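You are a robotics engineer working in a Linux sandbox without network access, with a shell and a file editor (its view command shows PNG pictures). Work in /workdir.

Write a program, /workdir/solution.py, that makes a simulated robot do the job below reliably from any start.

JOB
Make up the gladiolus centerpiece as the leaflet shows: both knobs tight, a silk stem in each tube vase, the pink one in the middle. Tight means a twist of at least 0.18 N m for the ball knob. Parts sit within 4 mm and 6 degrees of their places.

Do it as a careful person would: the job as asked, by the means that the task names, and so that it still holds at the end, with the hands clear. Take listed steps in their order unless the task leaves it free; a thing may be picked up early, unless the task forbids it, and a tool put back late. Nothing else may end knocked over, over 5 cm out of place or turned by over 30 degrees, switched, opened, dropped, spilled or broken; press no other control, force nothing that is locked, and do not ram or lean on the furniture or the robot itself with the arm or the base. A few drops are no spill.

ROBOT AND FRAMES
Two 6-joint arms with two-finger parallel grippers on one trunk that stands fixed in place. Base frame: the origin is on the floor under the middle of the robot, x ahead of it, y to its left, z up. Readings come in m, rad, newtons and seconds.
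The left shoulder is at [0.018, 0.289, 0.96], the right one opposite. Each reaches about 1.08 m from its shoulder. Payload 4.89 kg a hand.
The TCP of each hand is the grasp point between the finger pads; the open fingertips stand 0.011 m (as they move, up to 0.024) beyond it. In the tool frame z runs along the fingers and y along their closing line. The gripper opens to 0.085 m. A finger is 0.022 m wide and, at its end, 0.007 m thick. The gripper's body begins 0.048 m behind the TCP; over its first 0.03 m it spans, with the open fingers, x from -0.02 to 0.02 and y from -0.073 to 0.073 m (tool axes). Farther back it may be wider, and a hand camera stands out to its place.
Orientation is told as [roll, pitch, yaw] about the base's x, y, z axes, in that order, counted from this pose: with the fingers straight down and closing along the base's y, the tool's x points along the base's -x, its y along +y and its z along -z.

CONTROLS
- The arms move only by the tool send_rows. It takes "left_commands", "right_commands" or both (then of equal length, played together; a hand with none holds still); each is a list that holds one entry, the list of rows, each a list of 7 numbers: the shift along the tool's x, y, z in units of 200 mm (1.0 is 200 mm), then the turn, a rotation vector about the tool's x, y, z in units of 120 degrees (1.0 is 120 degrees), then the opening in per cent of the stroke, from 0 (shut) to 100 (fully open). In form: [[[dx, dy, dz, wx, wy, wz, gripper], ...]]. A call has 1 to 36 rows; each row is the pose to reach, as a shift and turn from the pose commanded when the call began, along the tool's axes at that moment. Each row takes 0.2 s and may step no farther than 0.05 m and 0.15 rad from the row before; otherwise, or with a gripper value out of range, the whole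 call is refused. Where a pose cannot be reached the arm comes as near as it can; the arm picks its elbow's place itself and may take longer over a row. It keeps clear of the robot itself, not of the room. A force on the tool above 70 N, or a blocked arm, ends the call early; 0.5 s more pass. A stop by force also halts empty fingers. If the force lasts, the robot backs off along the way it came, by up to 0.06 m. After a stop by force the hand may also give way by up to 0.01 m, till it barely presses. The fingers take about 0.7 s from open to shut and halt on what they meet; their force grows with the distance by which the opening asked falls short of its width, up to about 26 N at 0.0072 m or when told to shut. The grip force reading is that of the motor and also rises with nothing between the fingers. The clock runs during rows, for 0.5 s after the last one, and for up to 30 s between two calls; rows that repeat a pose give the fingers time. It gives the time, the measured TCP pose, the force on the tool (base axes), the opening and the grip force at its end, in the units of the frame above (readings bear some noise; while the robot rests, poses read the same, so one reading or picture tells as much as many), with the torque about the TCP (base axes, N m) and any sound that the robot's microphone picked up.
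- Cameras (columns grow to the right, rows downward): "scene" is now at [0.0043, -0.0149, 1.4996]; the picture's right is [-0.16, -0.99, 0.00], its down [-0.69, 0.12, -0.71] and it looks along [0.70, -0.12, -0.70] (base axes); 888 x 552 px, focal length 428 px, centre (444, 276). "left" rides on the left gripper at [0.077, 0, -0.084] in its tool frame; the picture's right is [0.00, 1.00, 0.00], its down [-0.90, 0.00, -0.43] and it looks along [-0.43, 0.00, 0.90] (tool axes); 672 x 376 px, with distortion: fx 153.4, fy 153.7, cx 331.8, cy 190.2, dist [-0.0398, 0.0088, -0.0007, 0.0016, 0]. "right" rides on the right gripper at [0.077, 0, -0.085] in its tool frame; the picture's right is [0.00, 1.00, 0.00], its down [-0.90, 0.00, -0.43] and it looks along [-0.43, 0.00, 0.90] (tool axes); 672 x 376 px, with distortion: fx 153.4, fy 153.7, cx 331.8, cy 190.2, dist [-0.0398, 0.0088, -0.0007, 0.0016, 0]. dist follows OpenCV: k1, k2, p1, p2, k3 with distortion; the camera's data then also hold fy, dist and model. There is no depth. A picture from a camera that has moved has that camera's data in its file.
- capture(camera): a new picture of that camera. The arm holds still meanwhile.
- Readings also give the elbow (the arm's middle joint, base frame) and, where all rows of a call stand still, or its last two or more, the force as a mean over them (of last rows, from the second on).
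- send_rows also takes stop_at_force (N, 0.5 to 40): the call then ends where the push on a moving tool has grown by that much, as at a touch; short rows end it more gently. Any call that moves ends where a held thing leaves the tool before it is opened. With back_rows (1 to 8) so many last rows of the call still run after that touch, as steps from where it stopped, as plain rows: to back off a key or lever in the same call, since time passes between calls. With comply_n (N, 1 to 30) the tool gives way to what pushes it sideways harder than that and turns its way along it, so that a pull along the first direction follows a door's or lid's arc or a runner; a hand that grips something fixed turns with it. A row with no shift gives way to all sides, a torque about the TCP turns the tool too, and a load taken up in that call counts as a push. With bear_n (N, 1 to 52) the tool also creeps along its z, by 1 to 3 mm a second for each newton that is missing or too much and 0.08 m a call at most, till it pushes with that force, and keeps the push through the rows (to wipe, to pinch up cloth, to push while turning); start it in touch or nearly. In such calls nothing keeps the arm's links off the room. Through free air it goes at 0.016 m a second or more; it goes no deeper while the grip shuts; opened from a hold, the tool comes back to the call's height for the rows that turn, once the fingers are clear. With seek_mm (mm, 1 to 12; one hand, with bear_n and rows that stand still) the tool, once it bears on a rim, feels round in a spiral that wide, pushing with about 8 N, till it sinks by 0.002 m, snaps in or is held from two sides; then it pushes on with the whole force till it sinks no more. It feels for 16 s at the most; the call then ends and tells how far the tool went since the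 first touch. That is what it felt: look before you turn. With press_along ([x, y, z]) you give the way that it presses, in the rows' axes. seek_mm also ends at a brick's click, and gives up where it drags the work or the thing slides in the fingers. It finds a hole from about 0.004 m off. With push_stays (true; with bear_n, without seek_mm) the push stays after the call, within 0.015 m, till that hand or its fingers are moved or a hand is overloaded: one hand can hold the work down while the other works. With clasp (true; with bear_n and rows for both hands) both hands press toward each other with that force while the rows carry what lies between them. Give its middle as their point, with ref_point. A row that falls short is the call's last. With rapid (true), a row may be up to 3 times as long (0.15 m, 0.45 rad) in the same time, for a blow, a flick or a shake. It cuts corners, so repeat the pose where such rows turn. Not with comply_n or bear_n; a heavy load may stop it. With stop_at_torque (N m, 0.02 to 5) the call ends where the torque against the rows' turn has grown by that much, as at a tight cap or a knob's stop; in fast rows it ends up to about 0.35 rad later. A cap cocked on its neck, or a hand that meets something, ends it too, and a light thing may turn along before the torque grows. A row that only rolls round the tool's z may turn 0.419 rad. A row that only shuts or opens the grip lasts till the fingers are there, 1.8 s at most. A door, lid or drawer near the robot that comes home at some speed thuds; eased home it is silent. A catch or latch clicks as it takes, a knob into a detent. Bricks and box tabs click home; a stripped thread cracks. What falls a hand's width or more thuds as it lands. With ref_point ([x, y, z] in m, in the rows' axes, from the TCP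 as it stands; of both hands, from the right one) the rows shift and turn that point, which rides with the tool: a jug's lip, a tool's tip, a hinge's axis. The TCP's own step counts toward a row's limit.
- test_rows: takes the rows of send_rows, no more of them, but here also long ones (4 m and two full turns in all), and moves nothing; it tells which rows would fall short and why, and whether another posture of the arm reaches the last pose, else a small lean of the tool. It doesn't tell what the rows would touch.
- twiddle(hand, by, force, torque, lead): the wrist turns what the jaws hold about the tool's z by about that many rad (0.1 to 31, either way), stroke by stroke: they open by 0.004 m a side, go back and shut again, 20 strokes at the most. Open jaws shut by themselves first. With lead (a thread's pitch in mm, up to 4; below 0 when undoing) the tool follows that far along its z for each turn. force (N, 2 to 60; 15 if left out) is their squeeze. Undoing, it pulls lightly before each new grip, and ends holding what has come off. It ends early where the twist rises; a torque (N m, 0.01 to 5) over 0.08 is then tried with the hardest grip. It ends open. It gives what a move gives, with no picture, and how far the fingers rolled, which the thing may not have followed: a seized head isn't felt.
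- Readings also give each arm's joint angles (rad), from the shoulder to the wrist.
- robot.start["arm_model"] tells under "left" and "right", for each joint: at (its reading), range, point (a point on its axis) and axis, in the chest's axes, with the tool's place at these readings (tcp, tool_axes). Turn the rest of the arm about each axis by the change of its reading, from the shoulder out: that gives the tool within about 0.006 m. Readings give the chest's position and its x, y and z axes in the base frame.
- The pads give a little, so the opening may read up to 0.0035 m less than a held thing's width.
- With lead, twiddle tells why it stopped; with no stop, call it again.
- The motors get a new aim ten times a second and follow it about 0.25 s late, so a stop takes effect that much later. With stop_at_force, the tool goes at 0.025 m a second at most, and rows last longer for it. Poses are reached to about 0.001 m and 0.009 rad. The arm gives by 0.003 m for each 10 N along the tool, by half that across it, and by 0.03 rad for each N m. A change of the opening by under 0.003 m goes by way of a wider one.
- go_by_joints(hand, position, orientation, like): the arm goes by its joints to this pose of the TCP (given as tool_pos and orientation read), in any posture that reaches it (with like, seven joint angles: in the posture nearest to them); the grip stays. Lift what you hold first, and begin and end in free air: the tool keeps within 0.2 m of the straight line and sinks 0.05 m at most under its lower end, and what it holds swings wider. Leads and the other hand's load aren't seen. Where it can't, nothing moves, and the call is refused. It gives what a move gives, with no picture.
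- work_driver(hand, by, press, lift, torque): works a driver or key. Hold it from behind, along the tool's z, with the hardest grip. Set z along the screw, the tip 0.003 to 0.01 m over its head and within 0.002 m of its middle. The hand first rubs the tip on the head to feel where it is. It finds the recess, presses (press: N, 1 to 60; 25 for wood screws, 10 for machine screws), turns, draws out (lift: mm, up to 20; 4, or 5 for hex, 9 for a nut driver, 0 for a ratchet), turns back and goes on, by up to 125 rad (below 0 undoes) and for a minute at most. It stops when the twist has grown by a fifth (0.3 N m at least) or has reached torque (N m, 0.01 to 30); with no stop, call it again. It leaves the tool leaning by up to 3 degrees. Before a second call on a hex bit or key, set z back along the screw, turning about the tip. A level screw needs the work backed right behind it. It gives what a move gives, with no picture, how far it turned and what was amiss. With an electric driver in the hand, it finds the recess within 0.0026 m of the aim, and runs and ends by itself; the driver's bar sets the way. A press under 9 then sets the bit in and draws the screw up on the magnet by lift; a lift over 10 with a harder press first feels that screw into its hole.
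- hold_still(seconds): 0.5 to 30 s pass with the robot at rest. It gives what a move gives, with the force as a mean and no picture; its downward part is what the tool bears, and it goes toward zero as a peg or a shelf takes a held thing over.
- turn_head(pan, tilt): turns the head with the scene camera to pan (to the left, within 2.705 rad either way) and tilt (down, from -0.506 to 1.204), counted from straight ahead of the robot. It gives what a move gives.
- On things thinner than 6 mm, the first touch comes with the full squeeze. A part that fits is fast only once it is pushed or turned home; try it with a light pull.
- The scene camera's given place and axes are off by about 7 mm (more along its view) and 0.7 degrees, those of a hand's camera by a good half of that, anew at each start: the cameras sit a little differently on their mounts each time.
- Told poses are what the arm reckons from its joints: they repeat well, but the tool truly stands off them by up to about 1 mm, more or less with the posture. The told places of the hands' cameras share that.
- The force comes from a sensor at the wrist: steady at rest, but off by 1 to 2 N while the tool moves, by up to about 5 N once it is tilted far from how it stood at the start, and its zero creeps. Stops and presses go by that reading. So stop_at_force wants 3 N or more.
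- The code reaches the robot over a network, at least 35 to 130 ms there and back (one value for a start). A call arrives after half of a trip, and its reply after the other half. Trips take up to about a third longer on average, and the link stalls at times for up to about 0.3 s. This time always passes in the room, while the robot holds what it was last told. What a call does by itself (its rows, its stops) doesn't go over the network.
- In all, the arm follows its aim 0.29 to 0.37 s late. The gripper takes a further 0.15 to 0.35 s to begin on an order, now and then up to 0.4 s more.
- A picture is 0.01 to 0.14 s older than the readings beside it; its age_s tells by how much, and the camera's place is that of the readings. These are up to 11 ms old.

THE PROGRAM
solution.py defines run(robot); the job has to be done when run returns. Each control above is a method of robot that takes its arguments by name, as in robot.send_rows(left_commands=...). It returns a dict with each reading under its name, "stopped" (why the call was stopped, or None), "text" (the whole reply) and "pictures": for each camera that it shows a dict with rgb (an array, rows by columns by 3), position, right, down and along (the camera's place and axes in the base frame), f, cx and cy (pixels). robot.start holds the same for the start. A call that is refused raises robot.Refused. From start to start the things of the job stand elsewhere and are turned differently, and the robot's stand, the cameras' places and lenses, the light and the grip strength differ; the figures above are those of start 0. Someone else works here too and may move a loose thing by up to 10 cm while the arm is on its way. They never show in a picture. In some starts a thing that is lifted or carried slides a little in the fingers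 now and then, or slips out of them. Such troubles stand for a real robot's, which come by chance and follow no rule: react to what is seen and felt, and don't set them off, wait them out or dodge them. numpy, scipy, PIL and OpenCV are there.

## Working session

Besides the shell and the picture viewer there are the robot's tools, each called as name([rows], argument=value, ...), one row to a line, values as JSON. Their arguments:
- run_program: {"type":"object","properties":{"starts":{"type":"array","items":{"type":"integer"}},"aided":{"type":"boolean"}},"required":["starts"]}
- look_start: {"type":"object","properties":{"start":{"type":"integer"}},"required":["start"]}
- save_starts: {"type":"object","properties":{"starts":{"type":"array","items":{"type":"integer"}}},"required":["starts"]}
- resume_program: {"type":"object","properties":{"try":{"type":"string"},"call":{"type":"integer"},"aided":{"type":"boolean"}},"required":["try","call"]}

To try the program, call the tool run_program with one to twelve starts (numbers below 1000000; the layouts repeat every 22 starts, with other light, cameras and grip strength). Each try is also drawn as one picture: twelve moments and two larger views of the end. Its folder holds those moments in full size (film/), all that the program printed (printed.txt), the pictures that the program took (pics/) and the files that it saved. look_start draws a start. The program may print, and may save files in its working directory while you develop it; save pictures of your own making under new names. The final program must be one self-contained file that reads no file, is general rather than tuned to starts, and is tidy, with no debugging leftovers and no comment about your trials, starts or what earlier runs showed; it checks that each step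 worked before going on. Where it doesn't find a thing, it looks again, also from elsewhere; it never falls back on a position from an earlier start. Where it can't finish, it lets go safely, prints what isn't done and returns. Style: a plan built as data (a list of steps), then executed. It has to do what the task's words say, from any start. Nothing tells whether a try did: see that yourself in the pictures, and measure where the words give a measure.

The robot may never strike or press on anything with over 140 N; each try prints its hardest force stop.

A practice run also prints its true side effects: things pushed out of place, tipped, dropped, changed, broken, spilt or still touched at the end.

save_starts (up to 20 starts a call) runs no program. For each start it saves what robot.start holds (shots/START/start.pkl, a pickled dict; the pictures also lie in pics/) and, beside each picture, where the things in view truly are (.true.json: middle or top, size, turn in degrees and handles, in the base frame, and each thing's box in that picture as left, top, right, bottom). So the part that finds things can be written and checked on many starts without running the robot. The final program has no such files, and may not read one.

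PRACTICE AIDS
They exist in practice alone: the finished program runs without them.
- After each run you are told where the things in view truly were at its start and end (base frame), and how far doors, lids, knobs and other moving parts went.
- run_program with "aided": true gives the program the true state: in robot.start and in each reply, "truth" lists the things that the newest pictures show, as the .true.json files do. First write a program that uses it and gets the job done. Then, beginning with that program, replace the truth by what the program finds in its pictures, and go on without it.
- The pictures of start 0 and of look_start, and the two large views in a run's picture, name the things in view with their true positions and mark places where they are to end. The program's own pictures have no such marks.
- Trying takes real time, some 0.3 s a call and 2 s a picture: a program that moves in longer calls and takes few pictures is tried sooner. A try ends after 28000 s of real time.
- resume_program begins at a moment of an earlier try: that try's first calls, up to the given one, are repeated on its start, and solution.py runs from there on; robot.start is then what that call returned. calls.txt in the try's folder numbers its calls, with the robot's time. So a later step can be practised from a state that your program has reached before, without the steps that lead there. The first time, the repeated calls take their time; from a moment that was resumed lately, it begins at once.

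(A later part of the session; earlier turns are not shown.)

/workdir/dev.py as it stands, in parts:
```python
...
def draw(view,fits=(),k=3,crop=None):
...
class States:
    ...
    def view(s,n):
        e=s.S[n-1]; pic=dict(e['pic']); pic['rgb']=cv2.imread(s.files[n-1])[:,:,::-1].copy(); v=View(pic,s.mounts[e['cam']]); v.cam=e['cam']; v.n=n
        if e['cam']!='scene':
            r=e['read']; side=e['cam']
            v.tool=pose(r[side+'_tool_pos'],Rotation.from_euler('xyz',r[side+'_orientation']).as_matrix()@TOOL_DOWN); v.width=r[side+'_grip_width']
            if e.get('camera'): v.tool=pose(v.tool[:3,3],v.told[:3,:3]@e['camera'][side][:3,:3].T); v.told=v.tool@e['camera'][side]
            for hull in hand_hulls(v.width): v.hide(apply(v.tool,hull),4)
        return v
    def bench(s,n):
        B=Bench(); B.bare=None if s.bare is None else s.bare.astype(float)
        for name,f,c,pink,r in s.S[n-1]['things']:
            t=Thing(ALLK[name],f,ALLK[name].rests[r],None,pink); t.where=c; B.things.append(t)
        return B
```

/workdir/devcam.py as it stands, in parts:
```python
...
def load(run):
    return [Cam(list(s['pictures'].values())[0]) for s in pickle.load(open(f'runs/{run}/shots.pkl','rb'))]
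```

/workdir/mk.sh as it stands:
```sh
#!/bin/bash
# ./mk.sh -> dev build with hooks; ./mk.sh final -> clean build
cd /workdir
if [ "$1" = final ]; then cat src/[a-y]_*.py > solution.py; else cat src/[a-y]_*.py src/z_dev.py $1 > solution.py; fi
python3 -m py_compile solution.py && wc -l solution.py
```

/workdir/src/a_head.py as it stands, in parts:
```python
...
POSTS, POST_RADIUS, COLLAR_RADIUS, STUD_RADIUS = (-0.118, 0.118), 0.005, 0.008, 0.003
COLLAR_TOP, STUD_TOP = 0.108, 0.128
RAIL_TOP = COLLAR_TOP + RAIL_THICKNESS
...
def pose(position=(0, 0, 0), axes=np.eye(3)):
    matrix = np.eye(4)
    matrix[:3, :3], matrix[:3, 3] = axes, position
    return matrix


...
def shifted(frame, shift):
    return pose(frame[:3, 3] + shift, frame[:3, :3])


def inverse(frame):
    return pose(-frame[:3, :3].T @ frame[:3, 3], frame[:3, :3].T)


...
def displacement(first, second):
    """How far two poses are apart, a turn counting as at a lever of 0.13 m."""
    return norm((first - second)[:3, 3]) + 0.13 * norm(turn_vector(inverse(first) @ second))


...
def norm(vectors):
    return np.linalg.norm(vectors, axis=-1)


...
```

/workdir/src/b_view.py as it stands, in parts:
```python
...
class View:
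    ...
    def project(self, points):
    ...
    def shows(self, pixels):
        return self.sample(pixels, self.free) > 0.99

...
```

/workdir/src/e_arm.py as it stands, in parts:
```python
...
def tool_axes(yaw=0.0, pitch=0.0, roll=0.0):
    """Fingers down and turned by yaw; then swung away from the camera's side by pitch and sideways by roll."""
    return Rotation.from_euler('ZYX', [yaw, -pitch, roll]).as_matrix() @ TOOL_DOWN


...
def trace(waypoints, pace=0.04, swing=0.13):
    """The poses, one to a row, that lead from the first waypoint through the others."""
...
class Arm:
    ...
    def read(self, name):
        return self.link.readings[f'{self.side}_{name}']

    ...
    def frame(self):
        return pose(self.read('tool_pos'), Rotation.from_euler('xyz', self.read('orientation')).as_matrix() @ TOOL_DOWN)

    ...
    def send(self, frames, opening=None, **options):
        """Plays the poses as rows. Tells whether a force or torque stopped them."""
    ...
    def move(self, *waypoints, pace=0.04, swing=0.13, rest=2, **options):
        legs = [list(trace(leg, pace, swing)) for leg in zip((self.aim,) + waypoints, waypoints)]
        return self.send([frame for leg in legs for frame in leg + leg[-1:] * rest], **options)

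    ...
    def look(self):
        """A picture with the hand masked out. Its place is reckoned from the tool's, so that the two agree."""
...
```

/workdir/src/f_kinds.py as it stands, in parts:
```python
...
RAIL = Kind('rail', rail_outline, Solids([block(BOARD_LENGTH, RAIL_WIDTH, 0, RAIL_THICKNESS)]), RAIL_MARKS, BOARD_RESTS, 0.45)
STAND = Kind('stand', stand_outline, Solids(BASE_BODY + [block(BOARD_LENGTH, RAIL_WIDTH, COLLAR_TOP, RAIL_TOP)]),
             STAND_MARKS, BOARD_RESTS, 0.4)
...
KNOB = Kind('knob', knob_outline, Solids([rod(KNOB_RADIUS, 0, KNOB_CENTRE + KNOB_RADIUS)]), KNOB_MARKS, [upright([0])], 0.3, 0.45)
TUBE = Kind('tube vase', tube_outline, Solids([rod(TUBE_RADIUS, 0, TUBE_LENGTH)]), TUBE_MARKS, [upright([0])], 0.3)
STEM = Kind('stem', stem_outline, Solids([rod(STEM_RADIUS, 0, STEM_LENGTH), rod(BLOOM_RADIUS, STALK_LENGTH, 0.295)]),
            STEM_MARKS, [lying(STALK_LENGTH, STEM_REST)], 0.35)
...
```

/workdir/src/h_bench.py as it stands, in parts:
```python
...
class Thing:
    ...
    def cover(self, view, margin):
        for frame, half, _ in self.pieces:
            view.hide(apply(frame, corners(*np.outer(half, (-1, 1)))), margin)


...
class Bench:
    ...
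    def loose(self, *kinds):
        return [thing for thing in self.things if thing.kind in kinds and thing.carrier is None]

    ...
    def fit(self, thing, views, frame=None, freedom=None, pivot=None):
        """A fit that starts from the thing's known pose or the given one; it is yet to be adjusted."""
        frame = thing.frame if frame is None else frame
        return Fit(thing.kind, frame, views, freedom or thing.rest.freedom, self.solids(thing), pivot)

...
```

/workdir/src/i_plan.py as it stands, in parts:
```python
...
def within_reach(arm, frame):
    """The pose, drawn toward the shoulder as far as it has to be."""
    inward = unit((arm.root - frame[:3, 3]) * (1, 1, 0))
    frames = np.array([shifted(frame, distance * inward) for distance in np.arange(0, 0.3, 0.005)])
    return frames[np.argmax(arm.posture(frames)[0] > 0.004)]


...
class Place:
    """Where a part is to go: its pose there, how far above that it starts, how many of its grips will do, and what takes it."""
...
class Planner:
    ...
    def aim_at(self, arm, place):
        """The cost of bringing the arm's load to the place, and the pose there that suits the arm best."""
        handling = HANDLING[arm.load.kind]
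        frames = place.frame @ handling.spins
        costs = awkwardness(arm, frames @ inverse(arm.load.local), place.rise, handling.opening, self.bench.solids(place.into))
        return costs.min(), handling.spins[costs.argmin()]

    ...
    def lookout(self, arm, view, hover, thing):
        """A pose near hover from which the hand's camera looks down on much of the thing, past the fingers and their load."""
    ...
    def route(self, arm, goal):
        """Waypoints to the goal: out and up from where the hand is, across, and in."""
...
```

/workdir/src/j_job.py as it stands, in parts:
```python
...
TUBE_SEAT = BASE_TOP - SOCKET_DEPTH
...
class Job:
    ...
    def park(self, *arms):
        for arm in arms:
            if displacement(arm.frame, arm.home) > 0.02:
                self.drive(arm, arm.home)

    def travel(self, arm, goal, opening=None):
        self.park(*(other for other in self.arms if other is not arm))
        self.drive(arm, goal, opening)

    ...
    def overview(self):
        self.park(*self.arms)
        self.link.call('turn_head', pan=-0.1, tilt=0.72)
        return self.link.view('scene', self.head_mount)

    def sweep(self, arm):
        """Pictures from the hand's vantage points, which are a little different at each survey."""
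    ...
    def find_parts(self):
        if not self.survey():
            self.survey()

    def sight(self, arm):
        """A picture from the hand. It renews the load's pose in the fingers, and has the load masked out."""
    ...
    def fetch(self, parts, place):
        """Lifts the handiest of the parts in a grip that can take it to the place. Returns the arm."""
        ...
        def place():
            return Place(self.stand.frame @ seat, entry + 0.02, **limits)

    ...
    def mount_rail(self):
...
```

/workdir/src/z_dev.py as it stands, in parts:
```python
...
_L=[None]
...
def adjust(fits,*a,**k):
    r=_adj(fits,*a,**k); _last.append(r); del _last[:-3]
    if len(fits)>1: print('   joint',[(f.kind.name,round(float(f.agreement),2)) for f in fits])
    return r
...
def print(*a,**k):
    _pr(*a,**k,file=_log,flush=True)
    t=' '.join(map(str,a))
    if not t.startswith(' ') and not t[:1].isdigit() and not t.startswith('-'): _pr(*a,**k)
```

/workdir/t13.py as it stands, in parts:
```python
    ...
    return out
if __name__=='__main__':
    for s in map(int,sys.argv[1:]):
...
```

```bash
cd /workdir && cat > t30.py <<'E'
exec(open('dev.py').read())
import sys
def held_view(S,n):
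    v=S.view(n); B=S.bench(n)
    for t in B.things:
        if t.where in('left','right'): t.cover(v,2)
    B.things=[t for t in B.things if t.where not in('left','right')]
    return v,B
ims=[]
for run,n in (('030_start10',67),('030_start10',31),('030_start5',31),('030_start10',105)):
    S=States(run); v,B=held_view(S,n); st=B.loose(STAND)[0]
    f=adjust([B.fit(st,[v])],(7,5,4,3,2,1.5)); print(f.agreement,f.looked_for,displacement(f.frame,st.frame))
    ims.append(draw(v,[f],2,(100,0,572,376)))
cv2.imwrite('v/a.png',np.vstack([np.hstack(ims[:2]),np.hstack(ims[2:])]))
E
python3 t30.py
```

```text
0.53493166 51 0.0016454249316949416
0.3424135 47 0.019051396395807663
0.5659481 59 0.005420654456470436
0.517351 52 0.0034934014229388646
```

View /workdir/v/a.png

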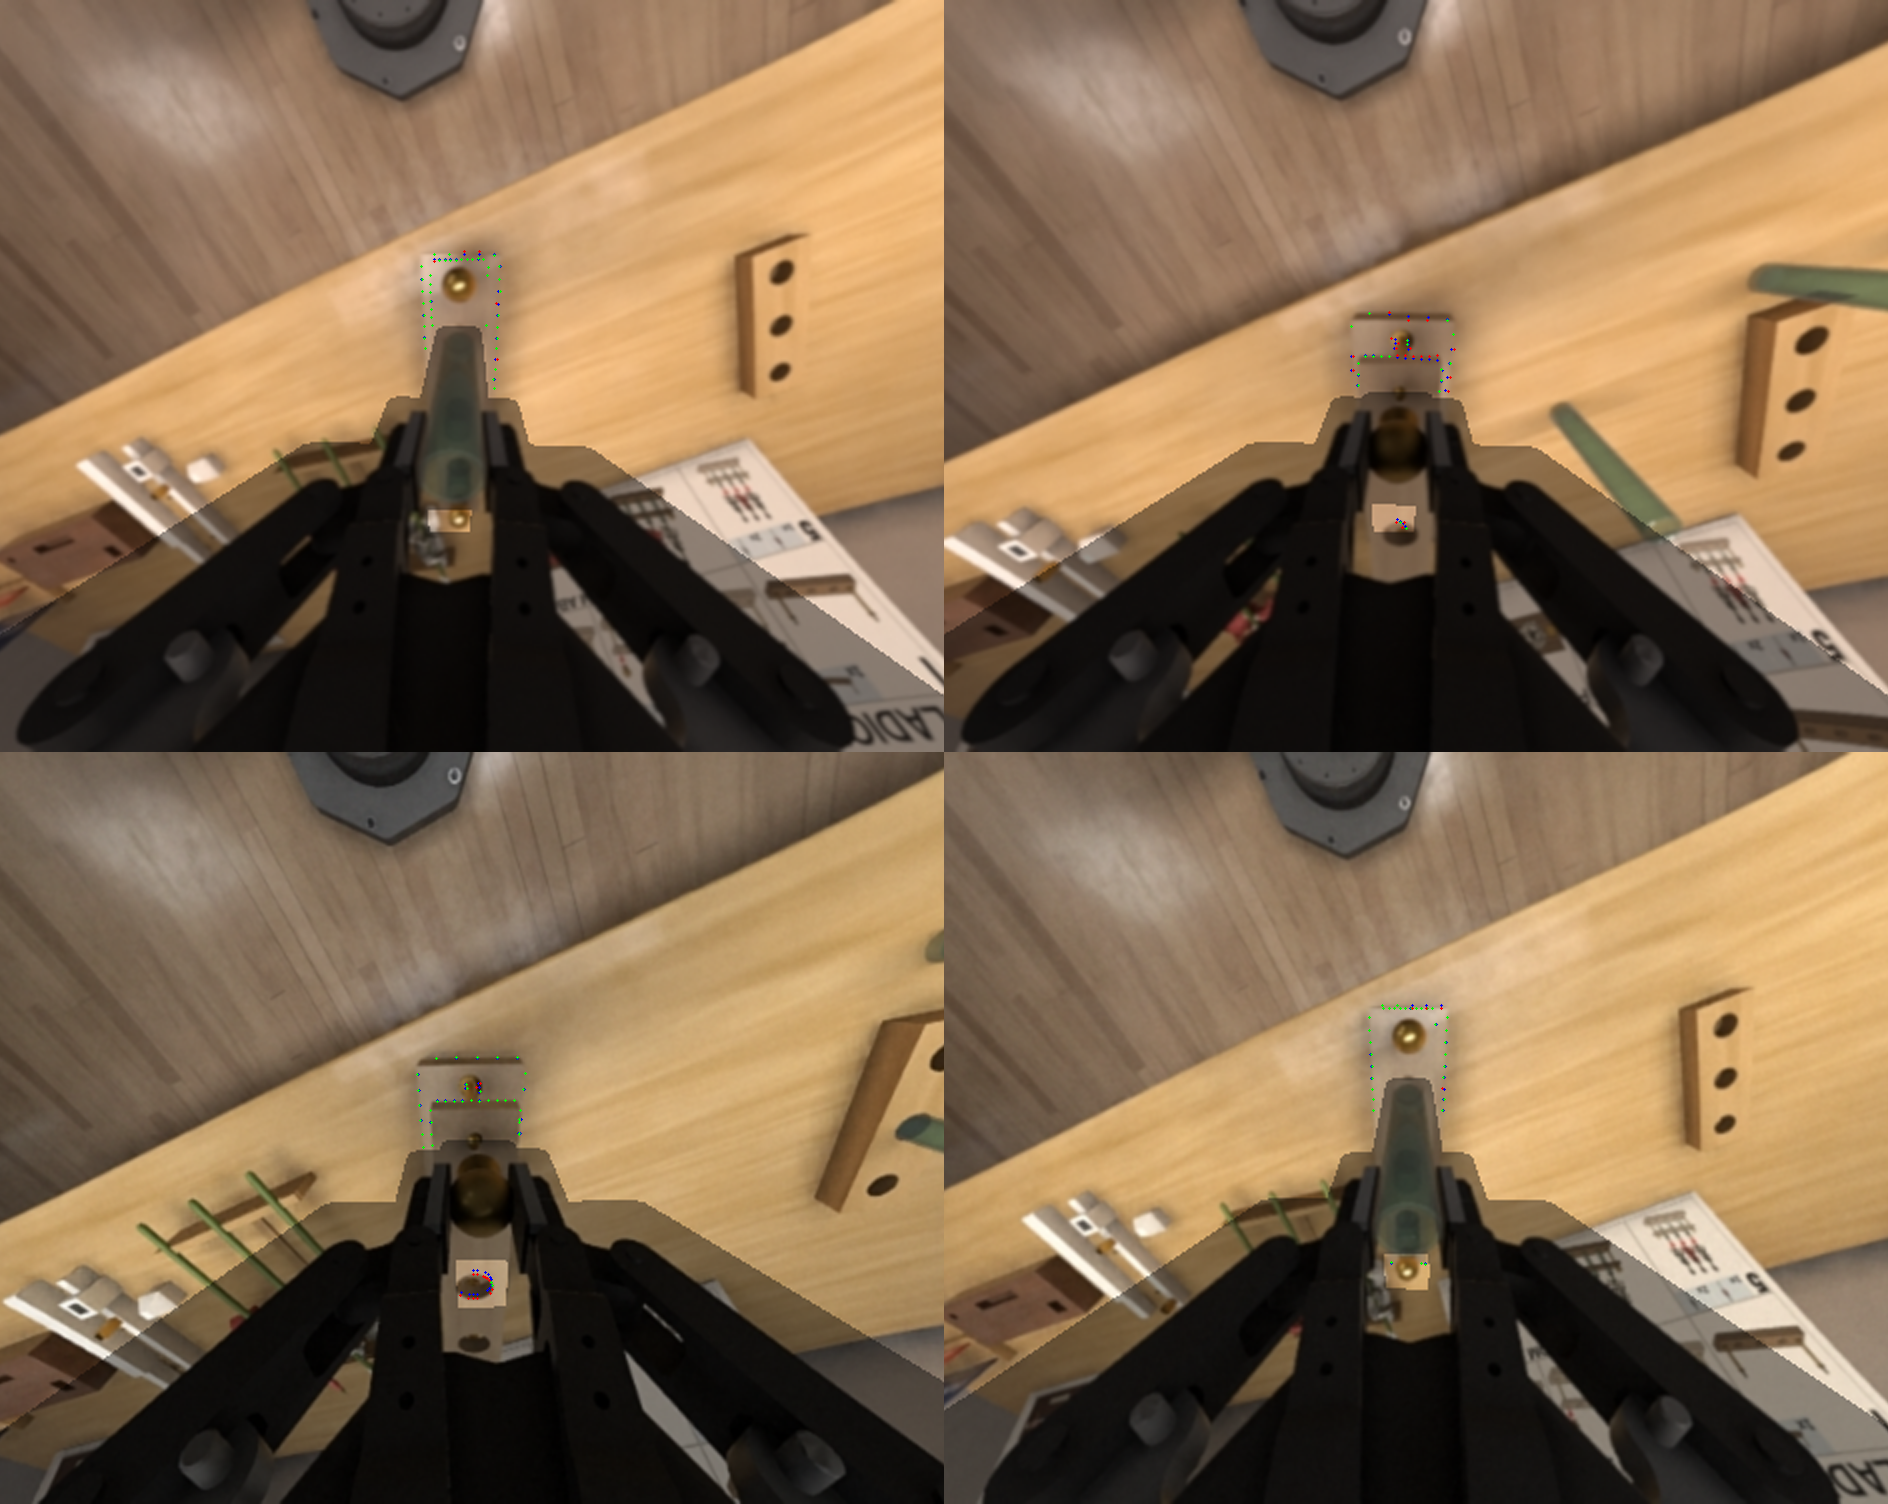

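```bash
cd /workdir && cat > t31.py <<'E'
exec(open('dev.py').read())
def crops(run,ns,p,half=.04,size=240):
    S=States(run); out=[]
    for n in ns:
        if n>len(S.S): continue
        v=S.view(n); c=v.project(np.array(p)); r=v.focal[0]*half/norm(v.eye-p)
        if not v.shows(c[None])[0]: continue
        M=np.array([[size/2/r,0,size/2-c[0]*size/2/r],[0,size/2/r,size/2-c[1]*size/2/r]])
        im=cv2.warpAffine(cv2.imread(S.files[n-1]),M,(size,size),flags=cv2.INTER_CUBIC); cv2.putText(im,'p%d %.2f'%(n,norm(v.eye-p)),(3,14),0,.45,(255,0,0),1); out.append(im)
    return out
def grid(ims,cols=7,out='v/a.png'):
    ims=list(ims)
    while len(ims)%cols: ims.append(0*ims[0])
    cv2.imwrite(out,np.vstack([np.hstack(ims[i:i+cols]) for i in range(0,len(ims),cols)]))
if __name__=='__main__':
    grid(crops('030_start7',range(56,75),(.727,.2,.753))[:14]+crops('030_start12',range(21,32),(.688,.049,.753))[:7]+crops('030_start12',range(50,59),(.635,.113,.753))[:7])
E
python3 t31.py
```

```text
(no output)
```

View /workdir/v/a.png

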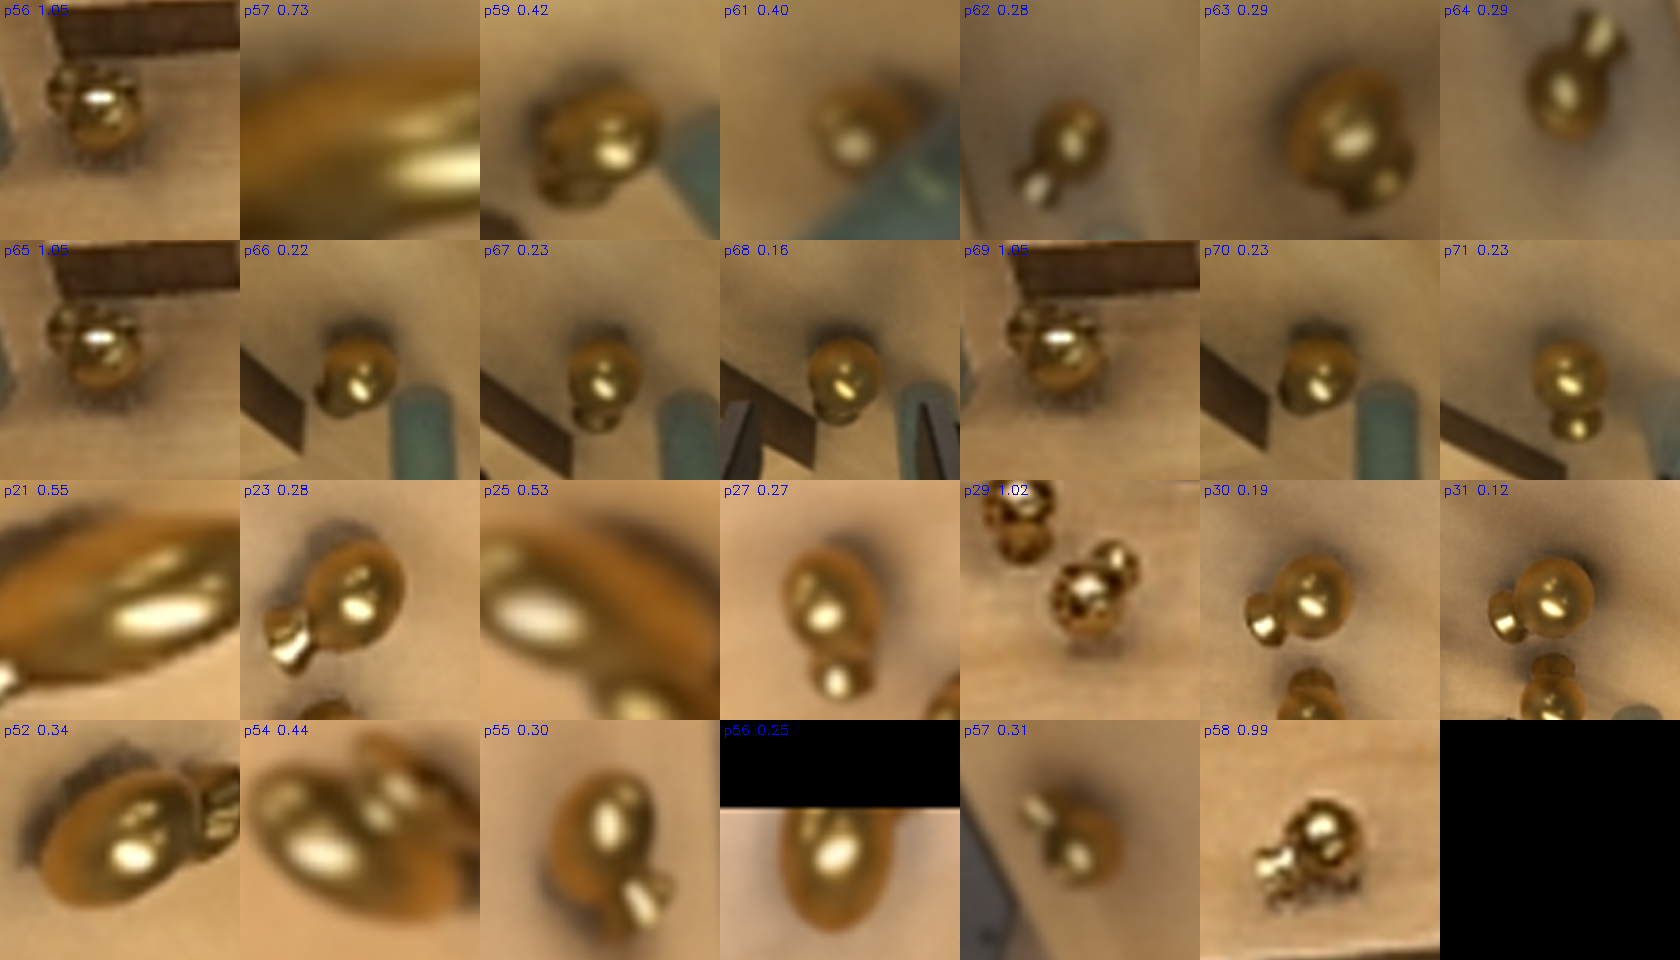

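```bash
cd /workdir
cat > x_drop.py <<'E'

def run(robot):
    job = Job(robot); _L[0]=job.link; _J[0]=job
    rng=np.random.default_rng(int(abs(robot.start['left_tool_pos'][0])*1e4))
    job.find_parts()
    drop_rail=rng.random()<.4
    if not drop_rail: job.mount_rail()
    seats={RAIL:(pose(COLLAR_TOP*Z),.024),KNOB:(pose((POSTS[0],0,RAIL_TOP)),.012),TUBE:(pose((0,0,TUBE_SEAT)),.112),STEM:(pose((0,0,.037)),.132)}
    for kind in [STEM,TUBE,KNOB]+[RAIL]*drop_rail:
        try:
            seat,entry=seats[kind]; place=Place(job.stand.frame@seat,entry+.02)
            arm=job.fetch(job.bench.loose(kind),place); view=job.sight(arm)
            cost,spin=job.planner.aim_at(arm,place)
            goal=job.planner.lookout(arm,view,shifted(place.frame@spin,place.rise*Z)@inverse(arm.load.local),job.stand)
            fr=trace([arm.aim]+job.planner.route(arm,goal),.025,.09); k=max(1,int(len(fr)*rng.uniform(.1,.9)))
            arm.send(fr[:k]); t=arm.load; print('drop',kind.name,k,len(fr),np.round(t.middle,3)); arm.load=None; job.bench.things.remove(t)
            arm.send([arm.aim]*4,.06); arm.move(within_reach(arm,shifted(arm.aim,.06*Z)))
        except Failed as e:
            print('failed',e)
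            for a in job.arms: a.load=None
    n0=_pics[0]; views=[v for arm in job.arms for v in job.sweep(arm)]+[job.overview()]
    T=job.link.readings['truth']; T=T['things'] if isinstance(T,dict) else T
    pickle.dump((n0,_pics[0],T),open('drop.pkl','wb'))
    for t in T:
        if t['name']=='tube vase' and t['centre'][2]<.79 and t['centre'][2]>.7:
            arm=job.arms[t['centre'][1]>0]
            for h,yaw in ((.2,0),(.16,1.2)):
                try: job.travel(arm,within_reach(arm,pose(np.add(t['centre'],(-.04,0,h)),tool_axes(yaw))),.044); arm.look()
                except Failed as e: print('failed',e)
    job.park(*job.arms)
E
./mk.sh x_drop.py
```

```text
1678 solution.py
```

run_program(starts=[13,14,15,16,17,18,19,21], aided=true)

```text
start 13: the program ran to its end; ended at 233 s after 98 calls; force stops 0; side effects: none; picture: runs/031_start13/film.png
truly, at the start (base frame, m): vase stand base middle [0.794, -0.153, 0.804], turned -177.0 degrees; top rail middle [0.881, 0.022, 0.746], turned 176.0 degrees; tube vase middle [0.653, 0.025, 0.812], turned 32.0 degrees; silk gladiolus middle [0.801, -0.41, 0.776], turned -87.0 degrees; tube vase middle [0.814, 0.095, 0.812], turned -71.0 degrees; silk gladiolus middle [0.806, -0.485, 0.776], turned -87.0 degrees; tube vase middle [1.019, 0.109, 0.812], turned -65.0 degrees; silk gladiolus middle [0.797, -0.335, 0.776], turned -87.0 degrees; ball knob middle [0.693, 0.222, 0.757], turned -170.0 degrees; ball knob middle [0.749, -0.049, 0.757], turned -160.0 degrees; stem rest middle [0.793, -0.41, 0.759], turned -87.0 degrees; garage door remote middle [0.76, 0.39, 0.748], turned 7.0 degrees
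truly, at the end (base frame, m): vase stand base middle [0.794, -0.153, 0.804], turned -177.0 degrees; top rail middle [0.837, 0.006, 0.758], turned 176.0 degrees; tube vase middle [0.653, 0.025, 0.812], turned 34.0 degrees; silk gladiolus middle [0.801, -0.41, 0.776], turned -86.0 degrees; tube vase middle [0.814, 0.095, 0.812], turned -71.0 degrees; silk gladiolus middle [0.791, -0.155, 0.798], turned -26.0 degrees; tube vase middle [1.019, 0.109, 0.812], turned -65.0 degrees; silk gladiolus middle [0.797, -0.335, 0.776], turned -86.0 degrees; ball knob middle [0.638, -0.088, 0.757], turned -165.0 degrees; ball knob middle [0.749, -0.049, 0.757], turned -159.0 degrees
truly, parts that move: blue mailer right inner wall turns from 90 (shut) to 0 (open) degrees: -0 at the start, -0 to -0 on the way, -0 at the end; blue mailer right wall top turns from 90 (shut) to 0 (open) degrees: -0 at the start, -0 to -0 on the way, -0 at the end; blue mailer right outer wall turns from 90 (shut) to 0 (open) degrees: -0 at the start, -0 to -0 on the way, -0 at the end; blue mailer right front ear turns from 90 (shut) to 0 (open) degrees: -0 at the start, -0 to -0 on the way, -0 at the end; blue mailer right back ear turns from 90 (shut) to 0 (open) degrees: 0 at the start, 0 to 0 on the way, 0 at the end
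drop stem 18 26 [ 0.82  -0.201  0.994]
drop tube vase 5 24 [0.653 0.025 0.976]
drop knob 20 28 [ 0.64  -0.089  0.997]
drop rail 6 9 [ 0.829 -0.023  0.837]

start 14: the program ran to its end; ended at 248 s after 106 calls; force stops 0; side effects: none; picture: runs/031_start14/film.png
truly, at the start (base frame, m): vase stand base middle [0.867, -0.196, 0.804], turned -175.0 degrees; top rail middle [0.807, 0.084, 0.746], turned -1.0 degrees; tube vase middle [0.646, 0.167, 0.812], turned -178.0 degrees; silk gladiolus middle [0.811, -0.428, 0.776], turned -90.0 degrees; tube vase middle [0.984, 0.134, 0.812], turned 1.0 degrees; silk gladiolus middle [0.811, -0.503, 0.776], turned -90.0 degrees; tube vase middle [0.831, -0.014, 0.812], turned 56.0 degrees; silk gladiolus middle [0.811, -0.353, 0.776], turned -90.0 degrees; ball knob middle [0.689, 0.02, 0.757], turned -87.0 degrees; ball knob middle [0.737, 0.355, 0.757], turned 47.0 degrees; post cap middle [0.77, -0.61, 0.758], turned -90.0 degrees
truly, at the end (base frame, m): vase stand base middle [0.867, -0.196, 0.804], turned -175.0 degrees; top rail middle [0.868, -0.195, 0.854], turned 5.0 degrees; tube vase middle [0.756, -0.017, 0.812], turned 170.0 degrees; silk gladiolus middle [0.811, -0.428, 0.776], turned -90.0 degrees; tube vase middle [0.984, 0.134, 0.812], turned 1.0 degrees; silk gladiolus middle [0.81, -0.502, 0.776], turned -90.0 degrees; tube vase middle [0.831, -0.014, 0.812], turned 56.0 degrees; silk gladiolus middle [0.811, -0.353, 0.776], turned -90.0 degrees; ball knob middle [0.688, 0.02, 0.757], turned -83.0 degrees; ball knob middle [0.737, 0.355, 0.757], turned 47.0 degrees
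truly, parts that move: blue mailer right inner wall turns from 90 (shut) to 0 (open) degrees: -0 at the start, -0 to -0 on the way, -0 at the end; blue mailer right wall top turns from 90 (shut) to 0 (open) degrees: -0 at the start, -0 to -0 on the way, -0 at the end; blue mailer right outer wall turns from 90 (shut) to 0 (open) degrees: -0 at the start, -0 to -0 on the way, -0 at the end; blue mailer right front ear turns from 90 (shut) to 0 (open) degrees: -0 at the start, -0 to -0 on the way, -0 at the end; blue mailer right back ear turns from 90 (shut) to 0 (open) degrees: 0 at the start, 0 to 0 on the way, 0 at the end
drop stem 2 23 [ 0.813 -0.504  0.859]
drop tube vase 17 27 [ 0.757 -0.017  1.026]
drop knob 4 21 [0.689 0.019 0.882]

start 15: the program ran to its end; ended at 212 s after 94 calls; force stops 0; side effects: none; picture: runs/031_start15/film.png
truly, at the start (base frame, m): vase stand base middle [0.801, -0.276, 0.804], turned 25.0 degrees; top rail middle [0.866, -0.087, 0.746], turned 16.0 degrees; tube vase middle [0.648, -0.027, 0.812], turned 165.0 degrees; silk gladiolus middle [0.824, -0.5, 0.776], turned -90.0 degrees; tube vase middle [0.956, 0.03, 0.812], turned 145.0 degrees; silk gladiolus middle [0.824, -0.575, 0.776], turned -90.0 degrees; tube vase middle [0.868, 0.017, 0.812], turned -179.0 degrees; silk gladiolus middle [0.824, -0.425, 0.776], turned -90.0 degrees; ball knob middle [0.795, 0.175, 0.757], turned 120.0 degrees; ball knob middle [0.726, 0.008, 0.757], turned -23.0 degrees; garage door remote middle [0.76, 0.34, 0.748], turned 7.0 degrees; stem rest middle [0.816, -0.5, 0.759], turned -90.0 degrees; tube holder middle [0.86, 0.095, 0.753], turned -90.0 degrees
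truly, at the end (base frame, m): vase stand base middle [0.801, -0.276, 0.804], turned 25.0 degrees; top rail middle [0.849, -0.093, 0.746], turned 16.0 degrees; tube vase middle [0.688, -0.088, 0.812], turned 158.0 degrees; silk gladiolus middle [0.824, -0.5, 0.776], turned -90.0 degrees; tube vase middle [0.956, 0.03, 0.812], turned 145.0 degrees; silk gladiolus middle [0.896, -0.322, 0.769], turned -132.0 degrees; tube vase middle [0.868, 0.017, 0.812], turned -179.0 degrees; silk gladiolus middle [0.826, -0.427, 0.776], turned -90.0 degrees; ball knob middle [0.795, 0.175, 0.757], turned 120.0 degrees; ball knob middle [0.784, -0.248, 0.779], turned 154.0 degrees
truly, parts that move: blue mailer right inner wall turns from 90 (shut) to 0 (open) degrees: -0 at the start, -0 to -0 on the way, -0 at the end; blue mailer right wall top turns from 90 (shut) to 0 (open) degrees: -0 at the start, -0 to -0 on the way, -0 at the end; blue mailer right outer wall turns from 90 (shut) to 0 (open) degrees: -0 at the start, -0 to -0 on the way, -0 at the end; blue mailer right front ear turns from 90 (shut) to 0 (open) degrees: -0 at the start, -0 to -0 on the way, -0 at the end; blue mailer right back ear turns from 90 (shut) to 0 (open) degrees: 0 at the start, 0 to 0 on the way, 0 at the end
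drop stem 14 21 [ 0.858 -0.416  0.991]
drop tube vase 9 24 [ 0.69  -0.087  1.001]
drop knob 20 25 [ 0.827 -0.282  0.957]
drop rail 1 10 [ 0.85  -0.093  0.799]

start 16: the program ran to its end; ended at 259 s after 112 calls; force stops 0; side effects: none; picture: runs/031_start16/film.png
truly, at the start (base frame, m): vase stand base middle [0.943, -0.157, 0.804], turned -119.0 degrees; top rail middle [0.774, -0.054, 0.746], turned -91.0 degrees; tube vase middle [0.889, 0.09, 0.812], turned -17.0 degrees; silk gladiolus middle [0.861, -0.446, 0.776], turned -93.0 degrees; tube vase middle [0.873, 0.207, 0.812], turned -88.0 degrees; silk gladiolus middle [0.857, -0.521, 0.776], turned -93.0 degrees; tube vase middle [0.807, 0.245, 0.812], turned -151.0 degrees; silk gladiolus middle [0.865, -0.371, 0.776], turned -93.0 degrees; ball knob middle [0.688, -0.209, 0.757], turned -49.0 degrees; ball knob middle [0.706, -0.079, 0.757], turned 110.0 degrees; garage door remote middle [0.81, 0.39, 0.748], turned 7.0 degrees; blue mailer right inner wall middle [0.795, 0.493, 0.741], turned to -0.0 degrees (shut 90.0, open 0.0); tube holder middle [0.91, 0.145, 0.753], turned -90.0 degrees; blue mailer right wall top middle [0.795, 0.525, 0.741], turned to -0.0 degrees (shut 90.0, open 0.0); blue mailer right front ear middle [0.721, 0.57, 0.741], turned to -0.0 degrees (shut 90.0, open 0.0); blue mailer right outer wall middle [0.795, 0.557, 0.741], turned to -0.0 degrees (shut 90.0, open 0.0)
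truly, at the end (base frame, m): vase stand base middle [0.943, -0.157, 0.804], turned -119.0 degrees; top rail middle [0.942, -0.156, 0.854], turned 61.0 degrees; tube vase middle [0.804, -0.051, 0.753], turned -46.0 degrees; silk gladiolus middle [0.861, -0.446, 0.776], turned -93.0 degrees; tube vase middle [0.873, 0.207, 0.812], turned -88.0 degrees; silk gladiolus middle [0.857, -0.521, 0.776], turned -93.0 degrees; tube vase middle [0.807, 0.245, 0.812], turned -151.0 degrees; silk gladiolus middle [1.005, -0.293, 0.772], turned 110.0 degrees; ball knob middle [0.688, -0.209, 0.757], turned -49.0 degrees; ball knob middle [0.705, -0.079, 0.757], turned 116.0 degrees
truly, parts that move: blue mailer right inner wall turns from 90 (shut) to 0 (open) degrees: -0 at the start, -0 to -0 on the way, -0 at the end; blue mailer right wall top turns from 90 (shut) to 0 (open) degrees: -0 at the start, -0 to -0 on the way, -0 at the end; blue mailer right front ear turns from 90 (shut) to 0 (open) degrees: -0 at the start, -0 to -0 on the way, -0 at the end; blue mailer right outer wall turns from 90 (shut) to 0 (open) degrees: -0 at the start, -0 to -0 on the way, -0 at the end; blue mailer right back ear turns from 90 (shut) to 0 (open) degrees: 0 at the start, 0 to 0 on the way, 0 at the end
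drop stem 13 17 [ 0.96  -0.238  1.068]
drop tube vase 9 17 [0.875 0.017 1.004]
drop knob 1 18 [ 0.705 -0.079  0.821]

start 17: the program ran to its end; ended at 256 s after 108 calls; force stops 0; side effects: none; picture: runs/031_start17/film.png
truly, at the start (base frame, m): vase stand base middle [0.734, -0.041, 0.804], turned -87.0 degrees; top rail middle [0.774, 0.137, 0.746], turned -179.0 degrees; tube vase middle [0.664, 0.223, 0.812], turned -133.0 degrees; silk gladiolus middle [0.826, -0.329, 0.776], turned -84.0 degrees; tube vase middle [0.782, 0.381, 0.812], turned 48.0 degrees; silk gladiolus middle [0.833, -0.403, 0.776], turned -84.0 degrees; tube vase middle [0.916, 0.023, 0.812], turned 132.0 degrees; silk gladiolus middle [0.819, -0.254, 0.776], turned -84.0 degrees; ball knob middle [0.68, 0.346, 0.757], turned -87.0 degrees; ball knob middle [0.716, 0.272, 0.757], turned -128.0 degrees; garage door remote middle [0.76, 0.49, 0.748], turned 7.0 degrees; blue mailer right inner wall middle [0.745, 0.593, 0.741], turned to -0.0 degrees (shut 90.0, open 0.0); tube holder middle [0.86, 0.245, 0.753], turned -90.0 degrees; blue mailer right wall top middle [0.745, 0.625, 0.741], turned to -0.0 degrees (shut 90.0, open 0.0); blue mailer right front ear middle [0.671, 0.67, 0.741], turned to -0.0 degrees (shut 90.0, open 0.0); blue mailer right outer wall middle [0.745, 0.657, 0.741], turned to -0.0 degrees (shut 90.0, open 0.0)
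truly, at the end (base frame, m): vase stand base middle [0.734, -0.041, 0.804], turned -87.0 degrees; top rail middle [0.733, -0.041, 0.854], turned 93.0 degrees; tube vase middle [0.663, 0.223, 0.812], turned -140.0 degrees; silk gladiolus middle [0.826, -0.329, 0.776], turned -84.0 degrees; tube vase middle [0.782, 0.381, 0.812], turned 48.0 degrees; silk gladiolus middle [0.833, -0.403, 0.776], turned -84.0 degrees; tube vase middle [0.916, 0.023, 0.812], turned 132.0 degrees; silk gladiolus middle [0.863, -0.06, 0.816], turned -134.0 degrees; ball knob middle [0.617, 0.384, 0.755], turned 90.0 degrees; ball knob middle [0.716, 0.272, 0.757], turned -128.0 degrees
truly, parts that move: blue mailer right inner wall turns from 90 (shut) to 0 (open) degrees: -0 at the start, -0 to -0 on the way, -0 at the end; blue mailer right wall top turns from 90 (shut) to 0 (open) degrees: -0 at the start, -0 to -0 on the way, -0 at the end; blue mailer right front ear turns from 90 (shut) to 0 (open) degrees: -0 at the start, -0 to -0 on the way, -0 at the end; blue mailer right outer wall turns from 90 (shut) to 0 (open) degrees: -0 at the start, -0 to -0 on the way, -0 at the end; blue mailer right back ear turns from 90 (shut) to 0 (open) degrees: 0 at the start, 0 to 0 on the way, 0 at the end
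drop stem 12 15 [ 0.808 -0.084  1.007]
drop tube vase 6 27 [0.664 0.223 1.001]
failed the knob has slipped out of the left hand

start 18: the program ran to its end; ended at 241 s after 101 calls; force stops 0; side effects: none; picture: runs/031_start18/film.png
truly, at the start (base frame, m): vase stand base middle [0.823, -0.203, 0.804], turned 15.0 degrees; top rail middle [0.809, -0.013, 0.746], turned 163.0 degrees; tube vase middle [0.813, 0.245, 0.812], turned -152.0 degrees; silk gladiolus middle [0.908, -0.46, 0.776], turned -73.0 degrees; tube vase middle [0.937, 0.215, 0.812], turned -84.0 degrees; silk gladiolus middle [0.931, -0.532, 0.776], turned -73.0 degrees; tube vase middle [1.047, 0.04, 0.812], turned -179.0 degrees; silk gladiolus middle [0.886, -0.388, 0.776], turned -73.0 degrees; ball knob middle [0.78, 0.191, 0.757], turned -179.0 degrees; ball knob middle [0.731, 0.175, 0.757], turned 20.0 degrees
truly, at the end (base frame, m): vase stand base middle [0.823, -0.203, 0.804], turned 15.0 degrees; top rail middle [0.81, -0.028, 0.746], turned 167.0 degrees; tube vase middle [0.868, -0.182, 0.779], turned 75.0 degrees; silk gladiolus middle [0.938, -0.259, 0.768], turned -104.0 degrees; tube vase middle [0.937, 0.215, 0.812], turned -84.0 degrees; silk gladiolus middle [0.931, -0.532, 0.776], turned -72.0 degrees; tube vase middle [1.047, 0.04, 0.812], turned -179.0 degrees; silk gladiolus middle [0.886, -0.389, 0.776], turned -72.0 degrees; ball knob middle [0.78, 0.191, 0.757], turned -179.0 degrees; ball knob middle [0.736, 0.066, 0.753], turned 48.0 degrees
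truly, parts that move: blue mailer right inner wall turns from 90 (shut) to 0 (open) degrees: -0 at the start, -0 to -0 on the way, -0 at the end; blue mailer right wall top turns from 90 (shut) to 0 (open) degrees: -0 at the start, -0 to -0 on the way, -0 at the end; blue mailer right outer wall turns from 90 (shut) to 0 (open) degrees: -0 at the start, -0 to -0 on the way, -0 at the end; blue mailer right front ear turns from 90 (shut) to 0 (open) degrees: -0 at the start, -0 to -0 on the way, -0 at the end; blue mailer right back ear turns from 90 (shut) to 0 (open) degrees: 0 at the start, 0 to 0 on the way, 0 at the end
drop stem 16 24 [ 0.927 -0.255  0.991]
drop tube vase 23 31 [ 0.791 -0.177  1.   ]
drop knob 12 27 [0.753 0.055 0.95 ]
drop rail 2 9 [ 0.811 -0.026  0.793]

start 19: the program ran to its end; ended at 231 s after 101 calls; force stops 0; side effects: none; picture: runs/031_start19/film.png
truly, at the start (base frame, m): vase stand base middle [0.811, -0.122, 0.804], turned -87.0 degrees; top rail middle [0.7, -0.109, 0.746], turned -99.0 degrees; tube vase middle [0.731, 0.189, 0.812], turned 54.0 degrees; silk gladiolus middle [0.91, -0.423, 0.776], turned -93.0 degrees; tube vase middle [0.894, 0.104, 0.812], turned -89.0 degrees; silk gladiolus middle [0.907, -0.498, 0.776], turned -93.0 degrees; tube vase middle [0.92, -0.177, 0.812], turned 179.0 degrees; silk gladiolus middle [0.914, -0.348, 0.776], turned -93.0 degrees; ball knob middle [0.639, 0.144, 0.757], turned 59.0 degrees; ball knob middle [0.682, 0.354, 0.757], turned -72.0 degrees; stem rest middle [0.902, -0.423, 0.759], turned -93.0 degrees; post cap middle [0.77, -0.61, 0.758], turned -90.0 degrees; tube holder middle [0.86, 0.195, 0.753], turned -90.0 degrees; garage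 door remote middle [0.76, 0.44, 0.748], turned 7.0 degrees; sign arm middle [0.81, -0.69, 0.763], turned 0.0 degrees
truly, at the end (base frame, m): vase stand base middle [0.811, -0.122, 0.804], turned -87.0 degrees; top rail middle [0.699, -0.112, 0.746], turned -91.0 degrees; tube vase middle [0.731, 0.189, 0.812], turned 54.0 degrees; silk gladiolus middle [0.91, -0.423, 0.776], turned -93.0 degrees; tube vase middle [0.894, 0.104, 0.812], turned -89.0 degrees; silk gladiolus middle [0.907, -0.498, 0.776], turned -93.0 degrees; tube vase middle [0.844, -0.141, 0.778], turned -114.0 degrees; silk gladiolus middle [0.87, -0.097, 0.771], turned 49.0 degrees; ball knob middle [0.653, 0.224, 0.753], turned 33.0 degrees; ball knob middle [0.682, 0.354, 0.757], turned -72.0 degrees
truly, parts that move: blue mailer right inner wall turns from 90 (shut) to 0 (open) degrees: -0 at the start, -0 to -0 on the way, -0 at the end; blue mailer right wall top turns from 90 (shut) to 0 (open) degrees: -0 at the start, -0 to -0 on the way, -0 at the end; blue mailer right outer wall turns from 90 (shut) to 0 (open) degrees: -0 at the start, -0 to -0 on the way, -0 at the end; blue mailer right front ear turns from 90 (shut) to 0 (open) degrees: -0 at the start, -0 to -0 on the way, -0 at the end; blue mailer right back ear turns from 90 (shut) to 0 (open) degrees: 0 at the start, 0 to 0 on the way, 0 at the end
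drop stem 16 20 [ 0.879 -0.094  1.073]
drop tube vase 3 6 [ 0.891 -0.151  0.874]
drop knob 8 27 [0.655 0.123 0.947]
drop rail 2 5 [ 0.699 -0.113  0.803]

start 21: the program ran to its end; ended at 247 s after 104 calls; force stops 0; side effects: none; picture: runs/031_start21/film.png
truly, at the start (base frame, m): vase stand base middle [0.825, -0.194, 0.804], turned 179.0 degrees; top rail middle [0.931, 0.299, 0.746], turned 166.0 degrees; tube vase middle [0.825, 0.098, 0.812], turned 23.0 degrees; silk gladiolus middle [0.851, -0.407, 0.776], turned -81.0 degrees; tube vase middle [0.86, -0.017, 0.812], turned -98.0 degrees; silk gladiolus middle [0.863, -0.481, 0.776], turned -81.0 degrees; tube vase middle [1.001, 0.206, 0.812], turned 101.0 degrees; silk gladiolus middle [0.839, -0.333, 0.776], turned -81.0 degrees; ball knob middle [0.716, 0.287, 0.757], turned -177.0 degrees; ball knob middle [0.755, -0.051, 0.757], turned -121.0 degrees; garage door remote middle [0.76, 0.44, 0.748], turned 7.0 degrees; blue mailer right inner wall middle [0.745, 0.543, 0.741], turned to -0.0 degrees (shut 90.0, open 0.0); blue mailer right wall top middle [0.745, 0.575, 0.741], turned to -0.0 degrees (shut 90.0, open 0.0); tube holder middle [0.86, 0.195, 0.753], turned -90.0 degrees; blue mailer right front ear middle [0.671, 0.62, 0.741], turned to -0.0 degrees (shut 90.0, open 0.0)
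truly, at the end (base frame, m): vase stand base middle [0.825, -0.194, 0.804], turned 179.0 degrees; top rail middle [0.826, -0.194, 0.854], turned 179.0 degrees; tube vase middle [0.825, 0.098, 0.812], turned 23.0 degrees; silk gladiolus middle [0.851, -0.407, 0.776], turned -81.0 degrees; tube vase middle [0.839, -0.068, 0.812], turned -125.0 degrees; silk gladiolus middle [0.863, -0.481, 0.776], turned -81.0 degrees; tube vase middle [1.001, 0.206, 0.812], turned 101.0 degrees; silk gladiolus middle [0.863, -0.113, 0.768], turned -77.0 degrees; ball knob middle [0.716, 0.287, 0.757], turned -177.0 degrees; ball knob middle [0.755, -0.049, 0.757], turned -119.0 degrees
truly, parts that move: blue mailer right inner wall turns from 90 (shut) to 0 (open) degrees: -0 at the start, -0 to -0 on the way, -0 at the end; blue mailer right wall top turns from 90 (shut) to 0 (open) degrees: -0 at the start, -0 to -0 on the way, -0 at the end; blue mailer right front ear turns from 90 (shut) to 0 (open) degrees: -0 at the start, -0 to -0 on the way, -0 at the end; blue mailer right outer wall turns from 90 (shut) to 0 (open) degrees: -0 at the start, -0 to -0 on the way, -0 at the end; blue mailer right back ear turns from 90 (shut) to 0 (open) degrees: 0 at the start, 0 to 0 on the way, 0 at the end; blue mailer right lid wing turns from 90 (shut) to 0 (open) degrees: 0 at the start, 0 to 0 on the way, 0 at the end
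drop stem 12 15 [ 0.889 -0.132  1.007]
drop tube vase 5 9 [ 0.841 -0.061  0.877]
drop knob 2 15 [ 0.755 -0.05   0.84 ]
```

```bash
cd /workdir
cat > t32.py <<'E'
exec(open('t31.py').read().split("if __name__")[0])
ims=[]
for s in (13,14,15,16,17,18,19,21):
    S=States('031_start%d'%s); n0,n1,T=pickle.load(open(S.dir+'/drop.pkl','rb'))
    im=cv2.imread(S.files[n1-1])[150:400,220:720]; im=cv2.resize(im,None,fx=1.8,fy=1.8,interpolation=cv2.INTER_CUBIC); cv2.putText(im,str(s),(5,20),0,.7,(0,0,255),2); ims.append(im)
grid(ims,2)
E
python3 t32.py; grep -B6 -A2 'left the tool' runs/031_start17/log.txt | cut -c1-220
```

```text
 178.3   SOUND heard: thud
 179.8  take knob left c1.7 p0.30 x-0.003 r0.00 (0.6786 0.3457 0.7400 y0.0) -> (0.7408 -0.1584 0.8601 y93.2)
 184.2   confirm p22 knob True a0.70 n26 d0.4 (0.6787 0.3460 0.7400 y0.0)
 190.8   confirm p23 knob True a0.65 n27 d0.3 (0.6788 0.3463 0.7400 y0.0)
 195.6   gripped w0.0247 43.3 [0.7 0.3 0.4] call 84
 197.9   in hand p24 a0.60/0.60 n6 [0.3 0.  0.5] [-0.  0.  0.]
 200.5   !! call 87 stopped in row 7 (left hand): the held thing left the tool; the commanded pose is now the measured one [0.6755, 0.3466, 0.9587] [0.451, -0.6299, 1.1509]
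failed the knob has slipped out of the left hand
```

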